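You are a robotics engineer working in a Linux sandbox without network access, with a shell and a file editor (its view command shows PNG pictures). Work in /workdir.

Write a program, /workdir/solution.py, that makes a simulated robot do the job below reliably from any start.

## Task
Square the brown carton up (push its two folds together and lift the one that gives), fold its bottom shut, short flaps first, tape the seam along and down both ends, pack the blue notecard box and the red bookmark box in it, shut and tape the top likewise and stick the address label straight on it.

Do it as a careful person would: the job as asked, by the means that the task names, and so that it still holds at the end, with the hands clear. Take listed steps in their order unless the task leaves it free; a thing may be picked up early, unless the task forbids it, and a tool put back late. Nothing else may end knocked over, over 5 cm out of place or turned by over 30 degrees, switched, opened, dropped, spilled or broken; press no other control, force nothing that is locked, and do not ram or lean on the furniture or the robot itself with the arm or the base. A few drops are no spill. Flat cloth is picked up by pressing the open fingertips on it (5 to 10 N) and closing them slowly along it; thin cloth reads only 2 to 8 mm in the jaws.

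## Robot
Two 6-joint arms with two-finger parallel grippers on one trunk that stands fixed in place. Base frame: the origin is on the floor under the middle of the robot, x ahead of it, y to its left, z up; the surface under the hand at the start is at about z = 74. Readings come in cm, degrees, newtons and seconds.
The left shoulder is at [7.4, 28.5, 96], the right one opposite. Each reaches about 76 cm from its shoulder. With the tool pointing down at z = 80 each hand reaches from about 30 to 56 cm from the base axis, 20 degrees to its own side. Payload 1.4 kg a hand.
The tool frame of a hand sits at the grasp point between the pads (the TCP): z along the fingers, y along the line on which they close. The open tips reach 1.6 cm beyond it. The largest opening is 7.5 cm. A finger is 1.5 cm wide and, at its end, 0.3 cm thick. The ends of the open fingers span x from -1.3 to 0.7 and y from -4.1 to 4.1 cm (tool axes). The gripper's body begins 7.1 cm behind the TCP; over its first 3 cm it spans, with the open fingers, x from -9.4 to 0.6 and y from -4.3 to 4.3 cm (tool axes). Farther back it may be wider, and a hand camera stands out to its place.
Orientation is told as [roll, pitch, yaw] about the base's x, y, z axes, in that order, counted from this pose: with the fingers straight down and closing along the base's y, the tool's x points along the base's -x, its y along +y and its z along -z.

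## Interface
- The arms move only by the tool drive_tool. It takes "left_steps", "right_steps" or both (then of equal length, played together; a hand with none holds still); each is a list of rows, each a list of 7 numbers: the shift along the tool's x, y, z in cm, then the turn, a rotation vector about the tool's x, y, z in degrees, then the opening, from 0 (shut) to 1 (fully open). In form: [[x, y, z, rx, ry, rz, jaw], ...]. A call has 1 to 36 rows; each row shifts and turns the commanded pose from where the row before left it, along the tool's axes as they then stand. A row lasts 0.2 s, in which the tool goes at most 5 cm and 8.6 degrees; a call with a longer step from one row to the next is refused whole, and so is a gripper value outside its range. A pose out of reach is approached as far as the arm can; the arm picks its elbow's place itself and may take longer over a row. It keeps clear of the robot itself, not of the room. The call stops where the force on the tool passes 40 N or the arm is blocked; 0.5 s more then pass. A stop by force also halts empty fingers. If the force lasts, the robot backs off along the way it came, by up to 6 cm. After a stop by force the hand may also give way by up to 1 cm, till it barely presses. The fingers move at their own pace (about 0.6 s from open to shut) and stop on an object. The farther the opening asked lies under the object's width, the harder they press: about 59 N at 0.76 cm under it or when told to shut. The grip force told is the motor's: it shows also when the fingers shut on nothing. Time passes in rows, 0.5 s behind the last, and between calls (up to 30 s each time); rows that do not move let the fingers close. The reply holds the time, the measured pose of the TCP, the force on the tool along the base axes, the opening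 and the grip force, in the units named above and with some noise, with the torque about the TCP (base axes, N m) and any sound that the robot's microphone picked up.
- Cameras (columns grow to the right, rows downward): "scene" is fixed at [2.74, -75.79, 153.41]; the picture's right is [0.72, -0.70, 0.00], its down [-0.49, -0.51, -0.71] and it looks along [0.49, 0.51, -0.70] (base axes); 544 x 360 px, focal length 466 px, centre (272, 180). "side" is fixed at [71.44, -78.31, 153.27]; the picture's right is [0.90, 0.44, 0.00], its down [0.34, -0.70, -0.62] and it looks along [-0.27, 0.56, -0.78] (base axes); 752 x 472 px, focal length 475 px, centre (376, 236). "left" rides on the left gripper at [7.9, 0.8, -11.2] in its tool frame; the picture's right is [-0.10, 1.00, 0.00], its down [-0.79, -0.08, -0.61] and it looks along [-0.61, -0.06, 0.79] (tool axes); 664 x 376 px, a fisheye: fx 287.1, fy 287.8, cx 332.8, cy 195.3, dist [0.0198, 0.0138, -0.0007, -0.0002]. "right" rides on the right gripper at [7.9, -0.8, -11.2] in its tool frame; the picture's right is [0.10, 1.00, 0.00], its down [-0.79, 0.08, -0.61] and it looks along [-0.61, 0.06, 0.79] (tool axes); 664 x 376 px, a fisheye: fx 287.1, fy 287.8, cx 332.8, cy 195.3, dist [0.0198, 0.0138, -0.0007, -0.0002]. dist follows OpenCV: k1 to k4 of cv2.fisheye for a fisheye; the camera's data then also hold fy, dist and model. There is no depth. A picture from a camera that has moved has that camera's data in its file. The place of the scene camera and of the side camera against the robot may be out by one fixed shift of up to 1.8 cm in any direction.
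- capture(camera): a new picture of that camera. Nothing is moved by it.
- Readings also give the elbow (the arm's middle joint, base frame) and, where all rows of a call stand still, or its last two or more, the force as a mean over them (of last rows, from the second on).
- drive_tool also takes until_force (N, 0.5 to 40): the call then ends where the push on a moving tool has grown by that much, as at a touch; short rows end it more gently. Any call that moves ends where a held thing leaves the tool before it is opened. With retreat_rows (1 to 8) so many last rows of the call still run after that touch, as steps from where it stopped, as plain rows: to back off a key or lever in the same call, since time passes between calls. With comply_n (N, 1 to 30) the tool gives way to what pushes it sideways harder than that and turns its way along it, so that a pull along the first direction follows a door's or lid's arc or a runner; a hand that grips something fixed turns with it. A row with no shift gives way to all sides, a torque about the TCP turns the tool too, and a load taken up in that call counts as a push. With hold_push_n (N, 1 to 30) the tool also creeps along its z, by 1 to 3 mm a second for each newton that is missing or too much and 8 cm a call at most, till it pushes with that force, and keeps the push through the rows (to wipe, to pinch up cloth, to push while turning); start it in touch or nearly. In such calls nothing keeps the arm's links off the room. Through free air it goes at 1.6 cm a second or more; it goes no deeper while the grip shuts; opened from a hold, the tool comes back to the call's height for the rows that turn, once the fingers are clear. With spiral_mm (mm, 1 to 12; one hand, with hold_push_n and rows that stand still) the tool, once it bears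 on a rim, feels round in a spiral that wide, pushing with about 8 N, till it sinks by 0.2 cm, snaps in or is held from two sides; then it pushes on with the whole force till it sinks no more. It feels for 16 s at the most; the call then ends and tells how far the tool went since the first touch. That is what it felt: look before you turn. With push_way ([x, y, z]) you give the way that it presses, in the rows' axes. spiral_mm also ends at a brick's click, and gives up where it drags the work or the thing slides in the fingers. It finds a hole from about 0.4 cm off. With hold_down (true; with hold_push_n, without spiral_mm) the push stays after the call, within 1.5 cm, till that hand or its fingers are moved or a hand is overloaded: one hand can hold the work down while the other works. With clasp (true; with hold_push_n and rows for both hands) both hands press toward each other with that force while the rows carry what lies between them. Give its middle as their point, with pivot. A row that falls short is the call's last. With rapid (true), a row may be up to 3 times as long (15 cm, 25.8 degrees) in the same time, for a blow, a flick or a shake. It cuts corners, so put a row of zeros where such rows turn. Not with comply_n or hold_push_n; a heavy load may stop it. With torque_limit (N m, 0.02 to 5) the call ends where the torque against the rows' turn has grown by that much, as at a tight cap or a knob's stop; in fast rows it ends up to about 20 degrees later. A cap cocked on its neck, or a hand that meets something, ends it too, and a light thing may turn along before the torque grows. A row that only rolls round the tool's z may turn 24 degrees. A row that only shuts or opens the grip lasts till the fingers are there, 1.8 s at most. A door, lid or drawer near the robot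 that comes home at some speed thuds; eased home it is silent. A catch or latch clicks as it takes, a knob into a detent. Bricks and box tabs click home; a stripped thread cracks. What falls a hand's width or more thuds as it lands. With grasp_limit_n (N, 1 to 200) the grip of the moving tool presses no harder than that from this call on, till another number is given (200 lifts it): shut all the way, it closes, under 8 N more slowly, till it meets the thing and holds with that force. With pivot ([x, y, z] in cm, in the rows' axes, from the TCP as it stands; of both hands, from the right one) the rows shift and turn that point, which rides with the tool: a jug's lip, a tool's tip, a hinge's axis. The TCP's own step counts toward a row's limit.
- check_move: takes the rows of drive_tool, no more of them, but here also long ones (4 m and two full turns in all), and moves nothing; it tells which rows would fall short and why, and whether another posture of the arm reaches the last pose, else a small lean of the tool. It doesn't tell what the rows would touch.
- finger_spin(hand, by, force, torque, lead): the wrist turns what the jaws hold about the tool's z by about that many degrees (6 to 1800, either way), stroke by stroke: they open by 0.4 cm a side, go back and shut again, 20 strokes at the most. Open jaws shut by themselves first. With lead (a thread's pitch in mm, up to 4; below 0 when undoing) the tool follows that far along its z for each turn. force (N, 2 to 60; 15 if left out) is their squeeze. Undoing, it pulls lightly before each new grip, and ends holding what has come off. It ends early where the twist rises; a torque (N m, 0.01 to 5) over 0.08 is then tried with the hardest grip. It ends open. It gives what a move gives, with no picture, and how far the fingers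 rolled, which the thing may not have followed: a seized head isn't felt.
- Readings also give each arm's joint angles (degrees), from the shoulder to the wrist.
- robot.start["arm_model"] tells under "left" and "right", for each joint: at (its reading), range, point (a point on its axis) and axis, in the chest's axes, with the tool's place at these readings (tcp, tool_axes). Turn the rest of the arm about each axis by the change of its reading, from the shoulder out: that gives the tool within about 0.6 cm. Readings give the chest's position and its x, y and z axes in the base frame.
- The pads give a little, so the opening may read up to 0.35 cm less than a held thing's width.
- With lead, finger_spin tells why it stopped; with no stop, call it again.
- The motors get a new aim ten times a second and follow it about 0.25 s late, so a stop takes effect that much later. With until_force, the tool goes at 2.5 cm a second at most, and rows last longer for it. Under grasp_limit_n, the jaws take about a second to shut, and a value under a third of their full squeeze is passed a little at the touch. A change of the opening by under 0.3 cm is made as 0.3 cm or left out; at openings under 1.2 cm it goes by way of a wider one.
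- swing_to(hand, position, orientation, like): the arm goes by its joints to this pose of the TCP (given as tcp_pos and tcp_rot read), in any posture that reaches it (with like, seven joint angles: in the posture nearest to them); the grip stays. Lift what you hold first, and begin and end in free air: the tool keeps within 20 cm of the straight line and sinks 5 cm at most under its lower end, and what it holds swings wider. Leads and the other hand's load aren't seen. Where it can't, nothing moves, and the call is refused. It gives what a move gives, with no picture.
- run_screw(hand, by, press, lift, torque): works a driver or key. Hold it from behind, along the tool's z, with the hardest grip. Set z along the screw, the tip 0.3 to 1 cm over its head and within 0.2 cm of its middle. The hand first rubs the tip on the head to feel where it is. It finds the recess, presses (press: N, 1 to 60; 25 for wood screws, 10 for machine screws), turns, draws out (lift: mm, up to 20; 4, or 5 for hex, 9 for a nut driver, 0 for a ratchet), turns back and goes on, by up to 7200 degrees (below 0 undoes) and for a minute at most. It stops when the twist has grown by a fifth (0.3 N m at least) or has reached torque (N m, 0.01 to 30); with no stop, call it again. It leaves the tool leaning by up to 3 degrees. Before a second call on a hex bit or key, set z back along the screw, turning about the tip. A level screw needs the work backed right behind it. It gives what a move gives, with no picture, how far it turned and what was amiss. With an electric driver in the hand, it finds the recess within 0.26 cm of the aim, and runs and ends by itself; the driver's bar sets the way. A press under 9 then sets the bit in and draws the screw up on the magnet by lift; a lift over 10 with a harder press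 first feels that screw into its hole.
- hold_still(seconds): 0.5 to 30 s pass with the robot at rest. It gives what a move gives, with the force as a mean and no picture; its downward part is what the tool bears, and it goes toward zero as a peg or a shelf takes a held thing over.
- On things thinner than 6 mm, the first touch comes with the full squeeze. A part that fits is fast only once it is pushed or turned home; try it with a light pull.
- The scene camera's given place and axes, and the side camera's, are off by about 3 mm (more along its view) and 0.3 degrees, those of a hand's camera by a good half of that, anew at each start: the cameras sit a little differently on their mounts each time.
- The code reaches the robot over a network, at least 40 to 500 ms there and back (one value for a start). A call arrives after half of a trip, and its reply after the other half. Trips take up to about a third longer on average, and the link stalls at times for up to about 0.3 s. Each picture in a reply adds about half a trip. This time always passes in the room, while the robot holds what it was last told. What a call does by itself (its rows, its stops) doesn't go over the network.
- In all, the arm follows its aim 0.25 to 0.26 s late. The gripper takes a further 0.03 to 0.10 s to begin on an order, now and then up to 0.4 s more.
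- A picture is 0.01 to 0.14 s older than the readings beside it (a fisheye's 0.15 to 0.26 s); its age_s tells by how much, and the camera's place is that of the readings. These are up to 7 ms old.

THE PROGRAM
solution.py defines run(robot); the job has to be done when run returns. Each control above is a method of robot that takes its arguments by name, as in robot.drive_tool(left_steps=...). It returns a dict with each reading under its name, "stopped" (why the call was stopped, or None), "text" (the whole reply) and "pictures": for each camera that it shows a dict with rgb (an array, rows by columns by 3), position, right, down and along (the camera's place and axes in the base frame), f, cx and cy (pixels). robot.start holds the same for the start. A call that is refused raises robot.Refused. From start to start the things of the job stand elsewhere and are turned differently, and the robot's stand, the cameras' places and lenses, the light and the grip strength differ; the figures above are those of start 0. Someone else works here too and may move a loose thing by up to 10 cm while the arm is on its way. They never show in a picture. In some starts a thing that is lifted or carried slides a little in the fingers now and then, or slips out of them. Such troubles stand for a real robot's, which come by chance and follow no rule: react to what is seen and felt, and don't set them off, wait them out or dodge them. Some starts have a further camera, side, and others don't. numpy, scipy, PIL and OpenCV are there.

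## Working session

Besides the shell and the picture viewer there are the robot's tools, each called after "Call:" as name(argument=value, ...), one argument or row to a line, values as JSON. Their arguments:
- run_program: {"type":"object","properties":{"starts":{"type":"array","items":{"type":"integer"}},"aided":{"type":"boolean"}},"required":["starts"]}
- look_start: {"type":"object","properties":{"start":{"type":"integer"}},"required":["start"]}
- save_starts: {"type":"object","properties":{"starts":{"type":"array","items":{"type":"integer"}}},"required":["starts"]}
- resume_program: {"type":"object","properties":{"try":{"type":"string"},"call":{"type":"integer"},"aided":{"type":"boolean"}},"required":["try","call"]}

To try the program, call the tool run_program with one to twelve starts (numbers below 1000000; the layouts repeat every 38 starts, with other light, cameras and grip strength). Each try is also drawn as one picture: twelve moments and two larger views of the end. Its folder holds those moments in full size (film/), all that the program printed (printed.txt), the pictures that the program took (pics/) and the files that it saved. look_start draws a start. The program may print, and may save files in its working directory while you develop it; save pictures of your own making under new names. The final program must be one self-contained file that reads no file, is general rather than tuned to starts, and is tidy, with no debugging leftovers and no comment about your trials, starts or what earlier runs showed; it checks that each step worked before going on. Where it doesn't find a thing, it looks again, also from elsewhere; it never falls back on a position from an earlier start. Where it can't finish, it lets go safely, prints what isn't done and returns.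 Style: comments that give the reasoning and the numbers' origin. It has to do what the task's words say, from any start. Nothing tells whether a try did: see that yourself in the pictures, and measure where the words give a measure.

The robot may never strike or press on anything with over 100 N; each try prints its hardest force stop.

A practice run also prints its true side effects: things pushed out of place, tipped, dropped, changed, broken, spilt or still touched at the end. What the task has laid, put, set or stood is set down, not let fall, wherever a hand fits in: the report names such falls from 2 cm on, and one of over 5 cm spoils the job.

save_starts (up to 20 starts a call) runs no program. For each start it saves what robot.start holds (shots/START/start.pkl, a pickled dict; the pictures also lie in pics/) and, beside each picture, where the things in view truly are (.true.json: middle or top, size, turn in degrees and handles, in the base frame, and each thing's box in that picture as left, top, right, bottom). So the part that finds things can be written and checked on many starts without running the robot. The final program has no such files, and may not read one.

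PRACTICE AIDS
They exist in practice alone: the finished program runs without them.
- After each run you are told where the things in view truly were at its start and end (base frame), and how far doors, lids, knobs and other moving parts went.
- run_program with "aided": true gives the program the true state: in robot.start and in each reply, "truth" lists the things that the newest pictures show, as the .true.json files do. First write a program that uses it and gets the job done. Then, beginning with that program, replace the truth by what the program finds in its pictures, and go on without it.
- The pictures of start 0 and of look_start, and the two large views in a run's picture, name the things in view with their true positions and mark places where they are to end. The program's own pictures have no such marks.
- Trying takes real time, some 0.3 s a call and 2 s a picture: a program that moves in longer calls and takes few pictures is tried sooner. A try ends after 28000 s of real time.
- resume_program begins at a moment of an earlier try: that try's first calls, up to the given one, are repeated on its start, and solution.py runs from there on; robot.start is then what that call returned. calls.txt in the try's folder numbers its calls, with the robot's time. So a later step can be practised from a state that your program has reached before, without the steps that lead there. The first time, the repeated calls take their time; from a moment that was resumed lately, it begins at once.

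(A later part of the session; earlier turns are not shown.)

Call:
run_program(
  starts=[101,108,104],
  aided=true,
)

```text
start 101: the program ran to its end; ended at 535 s after 285 calls; force stops 0; side effects: none; picture: runs/104_start101/film.png
truly, at the start (base frame, cm): brown carton middle [51.7, -23.9, 74.2], turned -73.0 degrees; blue notecard box middle [42.7, -3.3, 75.6], turned 128.0 degrees; brown carton inside top [47.7, -25.1, 81.6], turned -73.0 degrees; red bookmark box middle [42.5, 15.9, 75.3], turned 171.0 degrees; address label middle [56.7, 7.4, 81.5], turned -66.0 degrees; brown carton left bottom flap middle [43.0, -23.1, 74.8], turned to 0.0 degrees (shut 90.0, open 0.0); brown carton front bottom flap middle [43.6, -26.4, 74.2], turned to 0.0 degrees (shut 90.0, open 0.0); brown carton left wall middle [50.8, -20.8, 74.8], turned to 2.0 degrees (shut 90.0, open 0.0); brown carton back bottom flap middle [47.7, -40.3, 75.1], turned to 0.0 degrees (shut 90.0, open 0.0); brown carton back wall middle [55.9, -37.8, 75.1], turned to 178.0 degrees (shut 90.0, open 0.0); brown carton left top flap middle [58.6, -18.5, 74.8], turned to 0.0 degrees (shut 90.0, open 0.0); brown carton front top flap middle [59.9, -21.5, 74.2], turned to 0.0 degrees (shut 90.0, open 0.0); teal stream sample card middle [55.1, 63.2, 75.7], turned -89.0 degrees; brown carton back top flap middle [64.0, -35.4, 75.1], turned to 0.0 degrees (shut 90.0, open 0.0); pink blossom sample card middle [55.1, 71.0, 75.7], turned -90.0 degrees
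truly, at the end (base frame, cm): brown carton middle [40.4, -20.1, 86.1], turned -42.0 degrees; blue notecard box middle [51.2, 22.1, 75.6], turned 173.0 degrees; brown carton inside top [45.4, -14.5, 90.4], turned -42.0 degrees; red bookmark box middle [42.4, 19.0, 75.3], turned 171.0 degrees; address label middle [56.7, 7.4, 81.5], turned -66.0 degrees; brown carton front bottom flap middle [40.4, -20.1, 94.7], turned to -0.8 degrees (shut 90.0, open 0.0); brown carton front top flap middle [40.5, -20.0, 77.6], turned to 0.6 degrees (shut 90.0, open 0.0); brown carton left bottom flap middle [39.7, -9.5, 92.9], turned to 50.3 degrees (shut 90.0, open 0.0); brown carton left wall middle [37.7, -7.6, 86.1], turned to 87.7 degrees (shut 90.0, open 0.0); brown carton right bottom flap middle [53.5, -21.9, 94.3], turned to 0.3 degrees (shut 90.0, open 0.0); brown carton left top flap middle [37.7, -7.6, 78.0], turned to 0.4 degrees (shut 90.0, open 0.0); red tape gun middle [48.7, -57.9, 76.9], turned 29.0 degrees; brown carton right wall middle [53.6, -21.9, 86.1], turned to 87.7 degrees (shut 90.0, open 0.0)
truly, parts that move: brown carton left bottom flap turns from 90 (shut) to 0 (open) degrees: 0 at the start, -19 to 90 on the way, 50.3 at the end; brown carton front bottom flap turns from 90 (shut) to 0 (open) degrees: 0 at the start, -0.8 to 0 on the way, -0.8 at the end; brown carton left wall turns from 90 (shut) to 0 (open) degrees: 2 at the start, 2 to 99.7 on the way, 87.7 at the end; brown carton back bottom flap turns from 90 (shut) to 0 (open) degrees: 0 at the start, -14.9 to 0.5 on the way, -3.6 at the end; brown carton back wall turns from 90 (shut) to 0 (open) degrees: 178 at the start, 80.3 to 178 on the way, 92.3 at the end; brown carton left top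 flap turns from 90 (shut) to 0 (open) degrees: 0 at the start, 0 to 0.4 on the way, 0.4 at the end; brown carton front top flap turns from 90 (shut) to 0 (open) degrees: 0 at the start, 0 to 1.4 on the way, 0.6 at the end; brown carton back top flap turns from 90 (shut) to 0 (open) degrees: 0 at the start, 0 to 4 on the way, 0.7 at the end

start 108: the program ran to its end; ended at 1460 s after 742 calls; force stops 0; side effects: none; picture: runs/104_start108/film.png
truly, at the start (base frame, cm): brown carton middle [45.9, -22.7, 74.2], turned -74.0 degrees; blue notecard box middle [42.7, 4.0, 75.6], turned -77.0 degrees; brown carton inside top [41.9, -23.9, 81.6], turned -74.0 degrees; red bookmark box middle [47.7, 20.8, 75.3], turned -60.0 degrees; address label middle [53.1, -1.1, 81.5], turned -94.0 degrees; brown carton left bottom flap middle [37.2, -21.8, 74.8], turned to 0.0 degrees (shut 90.0, open 0.0); brown carton front bottom flap middle [37.7, -25.0, 74.2], turned to 0.0 degrees (shut 90.0, open 0.0); brown carton left wall middle [45.1, -19.6, 74.8], turned to 2.0 degrees (shut 90.0, open 0.0); brown carton back bottom flap middle [41.6, -39.0, 75.1], turned to 0.0 degrees (shut 90.0, open 0.0); brown carton right bottom flap middle [42.9, -42.0, 74.4], turned to -0.0 degrees (shut 90.0, open 0.0); brown carton back wall middle [49.8, -36.7, 75.1], turned to 178.0 degrees (shut 90.0, open 0.0); brown carton left top flap middle [52.9, -17.4, 74.8], turned to 0.0 degrees (shut 90.0, open 0.0); brown carton front top flap middle [54.1, -20.5, 74.2], turned to 0.0 degrees (shut 90.0, open 0.0); brown carton back top flap middle [58.0, -34.4, 75.1], turned to 0.0 degrees (shut 90.0, open 0.0); teal stream sample card middle [55.1, 63.2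, 75.7], turned -89.0 degrees; label feeder middle [56.6, -1.3, 77.7], turned -94.0 degrees
truly, at the end (base frame, cm): brown carton middle [51.0, -12.3, 79.0], turned -48.0 degrees; address label middle [43.9, -19.6, 84.0], turned -131.0 degrees; brown carton back wall middle [40.1, -22.5, 79.0], turned to 91.2 degrees (shut 90.0, open 0.0); brown carton back top flap middle [42.9, -20.0, 83.8], turned to 90.2 degrees (shut 90.0, open 0.0); brown carton left top flap middle [41.0, -12.1, 83.4], turned to 89.9 degrees (shut 90.0, open 0.0); brown carton right top flap middle [50.2, -22.7, 83.4], turned to 89.9 degrees (shut 90.0, open 0.0); brown carton left wall middle [38.4, -9.4, 79.0], turned to 88.8 degrees (shut 90.0, open 0.0); brown carton front top flap middle [48.3, -14.8, 83.8], turned to 90.2 degrees (shut 90.0, open 0.0); brown carton right wall middle [52.7, -25.4, 79.0], turned to 88.8 degrees (shut 90.0, open 0.0)
truly, parts that move: brown carton left bottom flap turns from 90 (shut) to 0 (open) degrees: 0 at the start, -29 to 143 on the way, 89.7 at the end; brown carton front bottom flap turns from 90 (shut) to 0 (open) degrees: 0 at the start, -2.3 to 90.3 on the way, 90 at the end; brown carton left wall turns from 90 (shut) to 0 (open) degrees: 2 at the start, 2 to 106.8 on the way, 88.8 at the end; brown carton back bottom flap turns from 90 (shut) to 0 (open) degrees: 0 at the start, -11.6 to 90.3 on the way, 90 at the end; brown carton right bottom flap turns from 90 (shut) to 0 (open) degrees: -0 at the start, -1 to 144.6 on the way, 89.7 at the end; brown carton back wall turns from 90 (shut) to 0 (open) degrees: 178 at the start, 73.2 to 178 on the way, 91.2 at the end; brown carton left top flap turns from 90 (shut) to 0 (open) degrees: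 0 at the start, -18.6 to 142.2 on the way, 89.9 at the end; brown carton front top flap turns from 90 (shut) to 0 (open) degrees: 0 at the start, -14.9 to 90.3 on the way, 90.2 at the end

start 104: the program ran to its end; ended at 561 s after 283 calls; force stops 0; side effects: none; picture: runs/104_start104/film.png
truly, at the start (base frame, cm): brown carton middle [41.6, -24.8, 74.2], turned -90.0 degrees; blue notecard box middle [37.0, -6.1, 75.6], turned 62.0 degrees; brown carton inside top [37.4, -24.8, 81.6], turned -90.0 degrees; red bookmark box middle [31.9, 11.7, 75.3], turned -59.0 degrees; address label middle [51.7, -1.0, 81.5], turned -90.0 degrees; brown carton front bottom flap middle [33.1, -24.8, 74.2], turned to 0.0 degrees (shut 90.0, open 0.0); brown carton left bottom flap middle [33.5, -21.5, 74.8], turned to 0.0 degrees (shut 90.0, open 0.0); brown carton back bottom flap middle [33.1, -39.2, 75.1], turned to 0.0 degrees (shut 90.0, open 0.0); brown carton left wall middle [41.6, -21.5, 74.8], turned to 2.0 degrees (shut 90.0, open 0.0); brown carton right bottom flap middle [33.5, -42.5, 74.4], turned to -0.0 degrees (shut 90.0, open 0.0); brown carton back wall middle [41.6, -39.2, 75.1], turned to 178.0 degrees (shut 90.0, open 0.0); brown carton right wall middle [41.6, -42.5, 74.4], turned to 2.0 degrees (shut 90.0, open 0.0); brown carton left top flap middle [49.7, -21.5, 74.8], turned to 0.0 degrees (shut 90.0, open 0.0); label feeder middle [55.2, -1.0, 77.7], turned -90.0 degrees; brown carton front top flap middle [50.1, -24.8, 74.2], turned to 0.0 degrees (shut 90.0, open 0.0); brown carton back top flap middle [50.1, -39.2, 75.1], turned to 0.0 degrees (shut 90.0, open 0.0)
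truly, at the end (base frame, cm): brown carton middle [34.8, -24.2, 86.1], turned -47.0 degrees; blue notecard box middle [47.5, 15.8, 75.6], turned 63.0 degrees; brown carton inside top [40.2, -19.2, 90.4], turned -47.0 degrees; red bookmark box middle [32.7, 18.6, 75.3], turned -59.0 degrees; address label middle [51.7, -1.0, 81.5], turned -90.0 degrees; brown carton front bottom flap middle [34.8, -24.2, 94.7], turned to 0.3 degrees (shut 90.0, open 0.0); brown carton front top flap middle [34.8, -24.2, 77.6], turned to 0.8 degrees (shut 90.0, open 0.0); brown carton left bottom flap middle [35.0, -13.6, 92.9], turned to 51.4 degrees (shut 90.0, open 0.0); brown carton left wall middle [33.1, -11.5, 86.1], turned to 88.2 degrees (shut 90.0, open 0.0); brown carton right bottom flap middle [47.6, -27.1, 94.3], turned to 0.4 degrees (shut 90.0, open 0.0); brown carton right wall middle [47.6, -27.1, 86.1], turned to 88.2 degrees (shut 90.0, open 0.0); brown carton left top flap middle [33.1, -11.5, 78.0], turned to 0.0 degrees (shut 90.0, open 0.0); brown carton right top flap middle [47.6, -27.2, 78.0], turned to -0.0 degrees (shut 90.0, open 0.0); brown carton back bottom flap middle [46.1, -14.3, 94.7], turned to -3.3 degrees (shut 90.0, open 0.0); teal stream sample card middle [45.1, 58.2, 75.7], turned -89.0 degrees; brown carton back wall middle [46.0, -14.4, 86.1], turned to 91.8 degrees (shut 90.0, open 0.0)
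truly, parts that move: brown carton front bottom flap turns from 90 (shut) to 0 (open) degrees: 0 at the start, 0 to 0.5 on the way, 0.3 at the end; brown carton left bottom flap turns from 90 (shut) to 0 (open) degrees: 0 at the start, -18.9 to 89.8 on the way, 51.4 at the end; brown carton back bottom flap turns from 90 (shut) to 0 (open) degrees: 0 at the start, -14.2 to 0 on the way, -3.3 at the end; brown carton left wall turns from 90 (shut) to 0 (open) degrees: 2 at the start, 2 to 103 on the way, 88.2 at the end; brown carton right bottom flap turns from 90 (shut) to 0 (open) degrees: -0 at the start, -0.7 to 0.9 on the way, 0.4 at the end; brown carton back wall turns from 90 (shut) to 0 (open) degrees: 178 at the start, 77 to 178 on the way, 91.8 at the end; brown carton right wall turns from 90 (shut) to 0 (open) degrees: 2 at the start, 2 to 103 on the way, 88.2 at the end; brown carton left top flap turns from 90 (shut) to 0 (open) degrees: 0 at the start, 0 to 0 on the way, 0 at the end
```

```bash
cd /workdir && ls && wc -l src/*.py && ./lg 104:101 | grep -v " seen " | head -80
```

```text
dev
lg
pics
pv
runs
shots
solution.py
src
start0
v
vw
x
   108 src/00_head.py
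   408 src/10_arm.py
   205 src/20_eyes.py
   284 src/30_shapes.py
   362 src/40_room.py
   291 src/50_carry.py
   256 src/60_square.py
   257 src/65_flaps.py
   181 src/70_tape.py
   104 src/75_turn.py
    79 src/77_pack.py
   160 src/80_label.py
   186 src/90_job.py
  2881 total
--- 104_start101
offset [0.2 -0.1 0]
 =0@56 =1@74
> #105 carry blue by travel 0 lb44-label@5:0 lb44-label f@7:0.0
 =2@110
 =3@157
 =4@174
Looking again: a short flap does not go in
Trying again: the short flaps have not gone in
Looking again: there is no room to hold the carton
Trying again: the short flaps have not gone in
Looking again: there is no room to hold the carton
Trying again: the short flaps have not gone in
Looking again: there is no room to hold the carton
Not done 5 folding the bottom's short flaps: the short flaps have not gone in #279
> label [6.6 -23.9 -4.6] turn66.0 tilt0 z[81.4, 81.6]
```

```bash
cd /workdir && cat src/65_flaps.py
```

```text
# ---------------------------------------------------------------- folding the flaps

# The flaps, with the carton's length pointing to the robot's left.
SHORT, NEAR, FAR = {"left": 0, "right": 1}, 2, 3


def on_flap(carton, k, turn, angle, force=0.0, jaw=0.35, radius=5.3):
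    """The flap between the open fingers, the outer one's pad pushing it over."""
    hinge, inward = carton.hinge(k)
    pad = -np.sign(inward @ turn[:, 1]) * jaw * OPENING / 2 * Y
    onwards = inward * cos(angle) - Z * sin(angle)
    point = hinge + radius * (inward * sin(angle) + Z * cos(angle)) - 0.2 * onwards
    return replace(tips_at(point - turn @ pad, turn, jaw, force * onwards), contact=TIP + pad)


# Ways to hold a hand at a short flap: its tilt along the crease and, for reach, its lean inwards.
AT_SHORTS = [(25, 0), (10, 0), (40, 0), (25, 10), (25, 20), (10, 20), (40, 20), (25, 30)]


def short_turn(carton, hand, style, angle=0):
    """The jaws close across the flap. Deep in the carton the fingers lean, to keep off its rim."""
    inward = carton.hinge(SHORT[hand])[1]
    lean = turned(cross(inward, Z) * np.interp(angle, (0, 100), (style[1], 20)))
    return lean @ pointing(heading(inward) + (90 if hand == "left" else -90), style[0])


def on_short(carton, hand, style, angle, force=0.0):
    # Half folded, the flap lies across the jaws, and would wedge between them unless they are wide.
    jaw = np.interp(angle, (8, 35, 70, 100), (0.35, 0.55, 0.55, 0.35))
    return on_flap(carton, SHORT[hand], short_turn(carton, hand, style, angle), angle, force, jaw)


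def over_short(carton, hand, style, radius=5.2, jaw=0):
    """Astride the flap. Pinched, it bends out nearly into line with the fingers."""
    (hinge, inward), angle = carton.hinge(SHORT[hand]), carton.upper[SHORT[hand]] if jaw else -0.8 * style[1]
    return tips_at(hinge + radius * (inward * sin(angle) + Z * cos(angle)), short_turn(carton, hand, style), jaw)


def short_style(work, hand, found, goal):
    """The best way for that hand to take its short flap and fold it at the goal, and the room left."""
    def rate(style):
        way = [on_short(goal, hand, style, angle) for angle in (0, 45, 90, 137)]
        way.append(way[0].shifted(4 * Z))
        taking = [over_short(replace(found, upper=np.zeros(4)), hand, style, radius, 0.7) for radius in (9, 5)]
        return min(work.ease(replace(goal, upper=SHUT), **{hand: way}),
                   work.ease(replace(found, upper=SHUT), **{hand: taking}) + 1)

    return roomiest(AT_SHORTS, rate)


def take_shorts(work, goal, styles):
    """Pinch both short flaps, and by them slide the carton to the goal and make it square."""
    arms, found = work.arms, work.carton

    def pinching(pose, *how):
        return {hand: over_short(pose, hand, styles[hand], *how) for hand in HANDS}

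    work.travel(**pinching(found, 9, 0.7))
    arms.move(step=1.5, **pinching(found, 5.2, 0.7))
    # Leaning fingers would tip the light carton, unless the upright ones already hold it.
    for hand in sorted(HANDS, key=lambda hand: styles[hand][1]):
        arms.move(**{hand: pinching(found)[hand]})
        check(0.05 < arms.grip(hand, 0) < 1, "the fingers have missed a flap")
    # The creases pull the tube back against the soft hands, by a sixth of the way that it has come.
    way = together([pinching(replace(pose, corner=corner)) for pose, corner
                    in zip(sliding(found, goal), np.linspace(found.corner, 90 - (found.corner - 90) / 6, 7))])
    arms.move(step=1, turn=3, **{hand: [aim.shifted(0.3 * Z) for aim in aims] + aims[-1:] for hand, aims in way.items()})
    trailing = np.mean([arms.measured(hand).tip - arms.aim[hand].tip for hand in HANDS], axis=0)
    work.note(replace(found, place=goal.place + trailing * (1, 1, 0), turn=goal.turn, corner=90))


def fold_short(work, hand, style):
    """Fold that hand's short flap, while the other hand pinches another flap and takes up the push.

    A flap springs back by 55 degrees, so it has to be folded as far as it goes, to 137. It gives at
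    about 5.5 N. The soft arm trails a stiffer flap, and the finger would then slide down to the
    crease, so the force is corrected every 20 degrees.
    """
    arms, carton, other, k = work.arms, work.carton, other_than(hand), SHORT[hand]
    pinch, held, (hinge, inward) = arms.aim[other], arms.measured(other).tip, carton.hinge(k)

    def push(*way, twist=0):
        turn = turned(Z * twist) @ pinch.turn
        arms.move(step=1, **{hand: list(way), other: [tips_at(pinch.tip, turn, 0, -aim.force * (1, 1, 0)) for aim in way]})

    def fold(start, twist, force=5.5):
        for angle in (angle for angle in range(20, 141, 20) if angle > start + 5):
            push(*(on_short(carton, hand, style, angle - before, force) for before in (12, 0)), twist=twist)
            tool, moved = arms.measured(hand), (arms.measured(other).tip - held) * (1, 1, 0)
            out = tool.place + tool.turn @ arms.aim[hand].contact - hinge - moved
            felt = np.degrees(np.arctan2(out @ inward, out[2]))
            if felt < angle - 35:
                break
            force += 0.08 * (angle - felt) + 1.5 * (angle == 120)
        return felt

    if not arms.aim[hand].jaw:
        # Pinching jaws open under load, lest the tube spring out of square and block the flap.
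        push(replace(arms.aim[hand], force=5.5 * inward))
    reached = fold(carton.upper[k], 0)
    # In a tube 3 degrees out of square, the flap's corner lands on a wall. Twisting the other hand shears it.
    for twist in (4, -4):
        if reached < 120:
            push(on_short(carton, hand, style, min(reached, 65), 2))
            reached = fold(min(reached, 65), twist)
    work.note(replace(carton, upper=np.where(np.arange(4) == k, max(reached - 55, carton.upper[k]), carton.upper)))
    push(*(on_short(carton, hand, style, min(reached, angle)) for angle in (120, 90, 60)),
         over_short(replace(carton, upper=np.zeros(4)), hand, style, 9, 0.35))
    arms.grip(other, 0.6)
    arms.move(**{other: arms.aim[other].backed(5)})
    check(reached > 120, "a short flap does not go in")


def at_long_end(carton, hand, hold, angle, jaw=0):
    """A long flap, at that angle, between the fingers at the hand's own end of it."""
    (k, tilt, roll), away = hold, carton.yaw + 180 * (hand == "left")
    hinge, inward = carton.hinge(k)
    swing = turned(cross(Z, inward) * angle)
    return tips_at(hinge - 7.8 * level(away) + swing @ (4.8 * Z), swing @ pointing(away, tilt, roll), jaw)


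def hold_by_long(work, hand, passing):
    """Hold the carton by a long flap, clear of the other hand's way."""
    carton = work.carton

    def taking(hold):
        on = at_long_end(carton, hand, hold, carton.upper[hold[0]], 0.7)
        return [on.backed(3).shifted(2 * Z), on]

    off, on = taking(choose("hold the carton", product((FAR, NEAR), (15, 35, 65, 55, 75), (0, 180)), lambda hold: min(
        work.ease(replace(carton, upper=SHUT), **{hand: aim, other_than(hand): passing}) for aim in taking(hold))))
    work.travel(**{hand: off, other_than(hand): passing[0]})
    work.arms.move(step=1.5, **{hand: on})
    check(0.05 < work.arms.grip(hand, 0) < 1, "the fingers have missed a flap")


def fold_shorts(work, goal):
    """Fold the short flaps in, unless they are. The first one then keeps the tube square for the second."""
    if work.carton.upper[:2].max() < 20:
        styles = {hand: short_style(work, hand, work.carton, replace(goal, corner=90))[0] for hand in HANDS}
        take_shorts(work, goal, styles)
        fold_short(work, "left", styles["left"])
    for hand in HANDS:
        carton, resting = work.carton, work.carton.upper[SHORT[hand]]
        if resting < 65:
            style = short_style(work, hand, carton, carton)[0]
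            way = [on_short(carton, hand, style, angle) for angle in (resting - 10, 70, 137)]
            hold_by_long(work, other_than(hand), [way[0].shifted(5 * Z), *way])
            work.arms.move(step=1.5, **{hand: way[0]})
            fold_short(work, hand, style)


# Ways to hold the hands at the long flaps, each coming along the creases from its own end. The left
# one pinches its flap; the right one only pushes, so besides its tilt it may slant against the creases.
AT_LONGS = {"left": [(FAR, tilt, 0) for tilt in (65, 55, 75)],
            "right": list(product((-10, -20, -28), (35, 45, 25)))}
HALF_SHUT = 50
# Where the flaps come to rest once all four have been folded.
AJAR = vec(86, 86, 45, 45)


def long_turn(carton, style):
    return pointing(carton.yaw + style[0], style[1])


def top_of(carton):
    """The middle of the seam when the upper flaps are shut."""
    return carton.place + (CREASE[2] + CARD / 2) * Z


def bending_far(carton, style, angle, jaw=0):
    """The far flap pinched at its left end and turned about its crease.

    The crease takes 50 N cm. With 9 N downwards along a line 5.5 cm inside it, the hand gives
    that moment, and the carton neither slides nor tips.
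    """
    aim, (hinge, inward) = at_long_end(carton, "left", style, angle, jaw), carton.hinge(FAR)
    line = hinge + 7.8 * level(carton.yaw) + min(5.5, angle / 3) * inward
    return replace(aim, force=-9 * Z * (jaw == 0), contact=(line - aim.place) @ aim.turn)


def far_way(carton, style):
    """The left hand's aims: off its flap and astride it, bending it, drawing off."""
    d, angles = level(carton.yaw), np.linspace(carton.upper[FAR], HALF_SHUT, 7)
    on, last = bending_far(carton, style, angles[0], 0.7), bending_far(carton, style, HALF_SHUT, 0.3)
    bending = [bending_far(carton, style, angle) for angle in angles]
    return [on.shifted(3 * d + 3 * Z), on], bending, [last, last.shifted(5 * d)]


def on_both_shorts(carton):
    """Fully open, the fingers just span the gap between the two short flaps."""
    on = tips_at(top_of(carton) + 1.5 * level(carton.yaw + 90) - 0.9 * Z, pointing(carton.yaw - 90, 25), 1, -2 * Z)
    return [on.backed(10), on.backed(3), on]


def on_both_longs(carton, style, along, angle, force):
    """One finger on each long flap, so that their sideways pushes cancel."""
    gap = (WIDTH - 2 * 5.4 * sin(angle) + CARD * cos(angle) + 1.5 * abs(sin(style[0]))) / abs(cos(style[0]))
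    point = top_of(carton) + along * level(carton.yaw) + 5.4 * cos(angle) * Z
    return tips_at(point, long_turn(carton, style), min(1, gap / OPENING), -force * Z)


def shutting(carton, style, along):
    return [on_both_longs(carton, style, along, angle, 14) for angle in (HALF_SHUT, 60, 70, 80, 90)]


def near_way(carton, style):
    """The right hand's aims: over its flap and outside it, pushing it half shut, shutting both, drawing off.

    While one finger pushes, the hand is rolled so that the other passes over the far flap's edge.
    """
    d = level(carton.yaw)
    steps = ((-20, 0, 10, 18), (-20, 0, 6.5, 18), (0, 2, 6, 18), (10, 6, 6, 18), (20, 8, 6, 18), (35, 8.5, 5.8, 18),
             (HALF_SHUT, 8.5, 5.5, 12))
    way = [on_flap(carton, NEAR, turned(-roll * d) @ long_turn(carton, style), angle, force, 1, radius).shifted(2 * d)
           for angle, force, radius, roll in steps]
    leaving = [on_both_longs(carton, style, 2, angle, 0) for angle in (90, 60, 40)]
    # Higher up, the wrist needs more slant.
    leaving.append(tips_at(leaving[-1].tip + 5 * Z, long_turn(carton, (style[0] - 20, 35))))
    return way[:2], way[2:], shutting(carton, style, 2 + 3 * sin(style[0])), leaving


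def chain(*parts):
    return [aim for part in parts for aim in (part if isinstance(part, list) else [part])]


def long_style(work, carton, hand):
    way = far_way if hand == "left" else near_way
    return roomiest(AT_LONGS[hand], lambda style: work.ease(replace(carton, upper=SHUT), **{hand: chain(*way(carton, style))}))


def fold_longs(work):
    """Fold the long flaps down once; they then stay about half shut.

    The short flaps stand some 10 degrees proud, and a long flap would wedge on their edges. So
    they are held down until the far flap lies on them.
    """
    arms, carton = work.arms, work.carton
    left, right = (long_style(work, carton, hand)[0] for hand in HANDS)
    (taking, bending, leaving), (over, pushing, pressing, rising) = far_way(carton, left), near_way(carton, right)
    holding = on_both_shorts(carton)
    work.travel(left=taking[0], right=holding[0])
    arms.move(step=1.5, left=taking[1])
    check(0.05 < arms.grip("left", 0) < 1, "the fingers have missed a flap")
    arms.move(step=1.5, right=holding)
    arms.move(step=1, turn=3, left=bending)
    arms.move(right=[holding[0], *over])
    # The left hand takes up the right one's push, or the carton would slide and tip.
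    for aim in pushing:
        arms.move(step=1, right=aim, left=replace(bending[-1], force=bending[-1].force - aim.force * (1, 1, 0)))
    arms.move(step=1, right=replace(pressing[0], force=-10 * Z), left=replace(bending[-1], force=np.zeros(3)))
    for hand, way in (("left", leaving), ("right", pressing)):
        for aim in way:
            arms.move(step=1, **{hand: aim})
    arms.move(step=1, right=rising)
```

```bash
cd /workdir && ./lg 104:104 | grep -v " seen " | head -30; cat dev/tr.py; cat dev/gaps.py | head -40; ls runs/104_start101
```

```text
--- 104_start104
offset [-0.4 0.1 0]
 =0@56 =1@56
> #87 carry blue by travel -0.1 lb47-label@5:-0.1 lb47-label f@7:0.7
 =2@92
 =3@140
 #156 SHORT left hand out of reach, approached as far as the arm can row 19 (row 19: the arm would meet the other arm; short by 1.2 cm and 1.0 degrees)
 =4@172
Looking again: a short flap does not go in
Trying again: the short flaps have not gone in
Looking again: there is no room to hold the carton
Trying again: the short flaps have not gone in
Looking again: there is no room to hold the carton
Trying again: the short flaps have not gone in
Looking again: there is no room to hold the carton
Not done 5 folding the bottom's short flaps: the short flaps have not gone in #276
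> label [5.7 -20.8 -4.6] turn47.1 tilt0 z[81.4, 81.6]
"""tr RUN START a b [hands]: true carton and the hands' errors and forces, call by call"""
import sys; sys.path.insert(0,'/workdir/dev')
from data import *
import core,types
a=sys.argv[1:]; G=dict(vars(core)); exec(open('/workdir/dev/harness.py').read(),G); X=G['states'](int(a[0]),a[1])
hands=[h for h in HANDS if len(a)<5 or h[0] in a[4]]
for n in range(int(a[2]),int(a[3])+1):
    if n not in X: continue
    _,r,T,off,stt=X[n]; A=Arms(Fake(0)); A.__dict__.update(G['thaw'](stt)[1]); A.reply=r
    G['S']=types.SimpleNamespace(n=n,r=r,T=T,off=off); G['ARMS']=A; G['st']('',hands)
"""gaps RUN START hand calls...: force reading and the nearest things at the measured pose and at the aim"""
import sys; sys.path.insert(0,'/workdir/dev')
from data import *
run,s,h=int(sys.argv[1]),sys.argv[2],{'l':'left','r':'right'}[sys.argv[3]]
for n in map(int,sys.argv[4:]):
    w=load_work(run,s,n); a=w.arms; o=[]
    for m in(a.measured(h),a.aim[h]):
        q=a.joints(h,m); c,r=a.balls(h,q); B=[*((k,t.box()) for k,t in w.things.items()),('table',w.table),('trunk',TRUNK[0]),('mast',TRUNK[1])]
        G=sorted((((g:=(b.distance(c)-r)[2:]).min()),k[:7],g.argmin()+2) for k,b in B); o.append(' '.join(f'{k}/b{i}:{g:.1f}' for g,k,i in G[:4]))
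    m=a.measured(h); print(n,'tip',m.tip.round(1),'z',m.turn[:,2],'F',a.reply[h+'_wrist_force'],'q',a.joints(h,m).round(),'\n    ',o[0],'| aim',o[1])
calls.txt
film
film.png
log.txt
pics
printed.txt
solution.py
states.pkl
views
```

```bash
cd /workdir && cat src/90_job.py && cat src/00_head.py
```

```text
# ---------------------------------------------------------------- the job

def free_hands(work):
    """After a mishap: put back what a hand still carries, let go of all else, and draw the hands back."""
    arms = work.arms
    for hand in HANDS:
        now, (thing, grip) = arms.measured(hand), work.carried.get(hand, (None, None))
        if thing and abs(arms.width(hand) - grip.width) < 0.7:
            now.jaw = 0
        else:
            if thing:
                fallen = grip.held(thing, now)
                work.note(laid(thing, *fallen.place[:2], fallen.yaw))
            work.unload(hand)
            now.jaw = min(1, now.jaw + 0.2) if arms.width(hand) > 0.1 else 0
            arms.move(options={"grasp_limit_n": 200}, **{hand: now})
        ways = (now.backed(back).shifted(up * Z) for back, up in ((5, 3), (0, 7), (5, 0), (2, 1), (0, 0)))
        arms.move(step=1.5, **{hand: next((aim for aim in ways if slack(arms.joints(hand, aim)) > 1), now)})
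    for hand in sorted(HANDS, key=work.carried.__contains__):
        if hand in work.carried:
            thing, grip = work.carried[hand]
            work.travel(thing.name, **{hand: grip.aim(thing).shifted(5 * Z)})
            put(work, hand, thing, seated(work, hand, thing, grip))
        work.rest(hand)


def recover(work):
    """Free the hands, and look for what they had carried."""
    carried = [(hand, thing.name) for hand, (thing, _) in work.carried.items()]
    free_hands(work)
    for hand, name in carried:
        # The carton is light and may have been knocked aside.
        work.inspect()
        work.look_for(hand, name)


def persist(work, step, *arguments, tries=5):
    """Each step goes by where things were last seen, so after a mishap it is simply taken again."""
    for done in range(tries):
        try:
            if done:
                recover(work)
            return step(work, *arguments)
        except Failed as failure:
            if done == tries - 1:
                raise
            print(f"Trying again: {failure}")


def attempt(work, action, *arguments):
    """For an action that is followed by a look at the carton, which shows what a mishap has left."""
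    try:
        action(work, *arguments)
    except Failed as failure:
        print(f"Looking again: {failure}")
        free_hands(work)


def square(work):
    for push in (17, 24):
        attempt(work, partial(persist, tries=2), bring_flat)
        attempt(work, square_up, push)
        if work.inspect(corner=12, otherwise=[opened(work.carton, FLAT)]).corner > 65:
            return
    raise Failed("the carton does not stay open")


def closing_spots(work):
    return product(work.edge + np.arange(10, 30, 2), range(-26, -3, 2), (130, 124, 118, 135))


def rooms_to_tape(work, carton, twist=0):
    yield work.ease(replace(carton, upper=SHUT), without=[GUN.name], loads={"right": TAPING.load(GUN)},
                    right=rolling(carton, TAPING, FIRST_HALF + SECOND_HALF))
    yield hold_for(work, carton.slid((0, 0, twist)))[1] - 0.5


def rooms_to_fold_longs(work, carton):
    yield work.ease(replace(carton, upper=SHUT), right=on_both_shorts(carton)) + 1
    yield from (long_style(work, carton, hand)[1] + 0.5 * (hand == "right") for hand in HANDS)


def rooms_to_close(work, carton, on_flaps):
    # On its flaps it slides easily: the folding draws it 2 cm nearer and turns it by 1 to 5 degrees.
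    taping = rooms_to_tape(work, carton.slid((-2.2, 0, -1)), -4) if on_flaps else rooms_to_tape(work, carton)
    yield 2 * work.over_table(carton.box().corners()) + 2
    yield work.gap_round(carton, GUN.name)
    yield next(taping)
    yield from (short_style(work, hand, carton, carton)[1] for hand in HANDS)
    yield from rooms_to_fold_longs(work, carton)
    yield from taping
    if on_flaps:
        yield from (clasp_style(work, hand, [replace(carton, upper=SHUT)])[1] + 1.5 for hand in HANDS)


def closing_place(work, also, on_flaps):
    """A place for the standing carton at which it can be folded and taped."""
    def rate(carton):
        yield from rooms_to_close(work, carton, on_flaps)
        yield from also(carton)

    usual = standing_carton((41 if on_flaps else 44, -17), 130, on_flaps)
    return choose_place("close the carton", usual, closing_spots(work), rate)


def keep_in_reach(work, what, rooms):
    """Slide the carton back if it has been pushed to where there is too little room to go on."""
    if least(rooms(work, work.carton)) < -0.4:
        attempt(work, slide, what, closing_spots(work), partial(rooms, work))
        check(least(rooms(work, work.inspect()), -3) > -3, f"there is no room to {what}")


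def erect(work, place_for):
    lying = work.carton
    attempt(work, stand_up, place_for)
    check(work.inspect(corner=12, otherwise=[lying]).turn[2, 2] > 0.9, "the carton does not stand")


def close_shorts(work, on_flaps):
    found = goal = work.carton
    if found.upper.max() < 20 and least(rooms_to_close(work, replace(found, corner=90), on_flaps)) < 0.3:
        goal = closing_place(work, lambda place: [work.passage(sliding(found, place))], on_flaps)
    attempt(work, fold_shorts, goal)
    # From above, a flap inside the carton shows its angle only to some 20 degrees.
    felt, seen = work.carton.upper, work.inspect(corner=8, flaps=(8, 8, 3, 3)).upper
    upper = np.where(np.abs(seen - felt) < (35, 35, 0, 0), felt, seen)
    check(work.note(replace(work.carton, upper=upper)).upper[:2].min() > 65, "the short flaps have not gone in")


def close_longs(work):
    keep_in_reach(work, "fold the long flaps", rooms_to_fold_longs)
    attempt(work, fold_longs)
    folded = [replace(work.carton, upper=AJAR * (1, 1, *which)) for which in ((1, 1), (1, 0), (0, 1))]
    check(work.inspect(flaps=(2, 2, 6, 6), otherwise=folded).upper[2:].min() > 25, "a long flap has sprung back")


def tape(work):
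    for strips in range(4):
        ready_gun(work)
        if work.carton.upper[NEAR] > 80:
            work.inspect()
            # Glare can hide a quarter of the tape on the seam; a strip that breaks off leaves an end bare too.
            if np.less(gaps_in_tape(work), (0.35, 0.15, 0.15)).all():
                return
            # Without the tape the flaps may have risen again.
            work.note(replace(work.carton, upper=AJAR))
        check(strips < 3, "the tape does not stick")
        keep_in_reach(work, "tape the carton", rooms_to_tape)
        tape_seam(work)


STEPS = (("finding the things", survey),
         ("moving the tape gun aside", clear_gun),
         ("making room", clear_goods),
         ("squaring the carton up", square),
         ("standing it bottom up", erect, partial(closing_place, on_flaps=True)),
         ("folding the bottom's short flaps", close_shorts, True),
         ("folding the bottom's long flaps", close_longs),
         ("taping the bottom", tape),
         ("tipping the carton over", lay_down),
         ("standing it upright", erect, packing_place),
         *((f"packing the {good.name}", pack, good) for good in GOODS),
         ("folding the top's short flaps", close_shorts, False),
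         ("folding the top's long flaps", close_longs),
         ("taping the top", tape),
         ("sticking the label on", stick_label),
         ("pressing the label down", press_label),
         ("putting the tape gun back", return_gun),
         ("checking the label", check_label))


def run(robot):
    work = Work(robot)
    for done, (_, step, *arguments) in enumerate(STEPS):
        try:
            persist(work, step, *arguments)
        except Exception as failure:
            # Whatever it was, the hands still have to let go.
            print(f"Stopped: {failure}. Not done: {', '.join(what for what, *_ in STEPS[done:])}.")
            break
    try:
        free_hands(work)
    except (Failed, robot.Refused) as failure:
        print(f"The hands are not clear: {failure}.")
"""Square a flat carton up, close and tape its bottom, pack it, close and tape its top, label it.

Lengths are in cm, angles in degrees, forces in N, all in the robot's base frame.
"""
import re
from contextlib import suppress
from copy import copy
from dataclasses import dataclass, field, replace
from functools import cached_property, lru_cache, partial
from itertools import combinations, product

import cv2
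import numpy as np
from scipy.optimize import least_squares
from scipy.spatial.transform import Rotation

X, Y, Z = np.eye(3)
HANDS = ("left", "right")
TABLE = 74.0


class Failed(Exception):
    """A step did not work; the message says what was missing."""


class Slipped(Failed):
    """What a hand carried has left its fingers."""


# ---------------------------------------------------------------- geometry

def vec(*values):
    return np.array(values if len(values) > 1 else values[0], float)


def unit(v):
    return vec(v) / np.linalg.norm(v)


def cross(a, b):
    """As numpy's, which is slow for the many small arrays that the planning goes through."""
    return a[..., (1, 2, 0)] * b[..., (2, 0, 1)] - a[..., (2, 0, 1)] * b[..., (1, 2, 0)]


def sin(degrees):
    return np.sin(np.radians(degrees))


def cos(degrees):
    return np.cos(np.radians(degrees))


def wrap(degrees, period=360):
    return (degrees + period / 2) % period - period / 2


def heading(v):
    return np.degrees(np.arctan2(v[1], v[0]))


def level(degrees):
    """The level direction with that heading."""
    return vec(cos(degrees), sin(degrees), 0)


def turned(turn):
    """The matrix of a rotation vector given in degrees."""
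    return Rotation.from_rotvec(vec(turn), degrees=True).as_matrix()


def turn_of(matrix):
    return Rotation.from_matrix(matrix).as_rotvec(degrees=True)


def axes(z, x):
    """Tool axes with z along the fingers and x as near to the given x as can be."""
    z = unit(z)
    x = unit(x - z * (z @ x))
    return np.c_[x, cross(z, x), z]


DOWN = np.diag([-1.0, 1.0, -1.0])


def pointing(towards, tilt, roll=0):
    """Fingers tilted from straight down towards a heading; at roll 0 the camera is behind them."""
    return turned(Z * towards) @ turned(-Y * tilt) @ DOWN @ turned(Z * roll)


@dataclass
class Box:
    centre: np.ndarray
    axes: np.ndarray
    half: np.ndarray

    def distance(self, points):
        out = np.abs((points - self.centre) @ self.axes) - self.half
        return np.linalg.norm(np.maximum(out, 0), axis=-1) + np.minimum(out.max(axis=-1), 0)

    def corners(self):
        signs = vec([(x, y, z) for x in (-1, 1) for y in (-1, 1) for z in (-1, 1)])
        return self.centre + (signs * self.half) @ self.axes.T


def on_table(place, yaw, size):
    return Box(vec(place[0], place[1], TABLE + size[2] / 2), turned(Z * yaw), vec(size) / 2)
```

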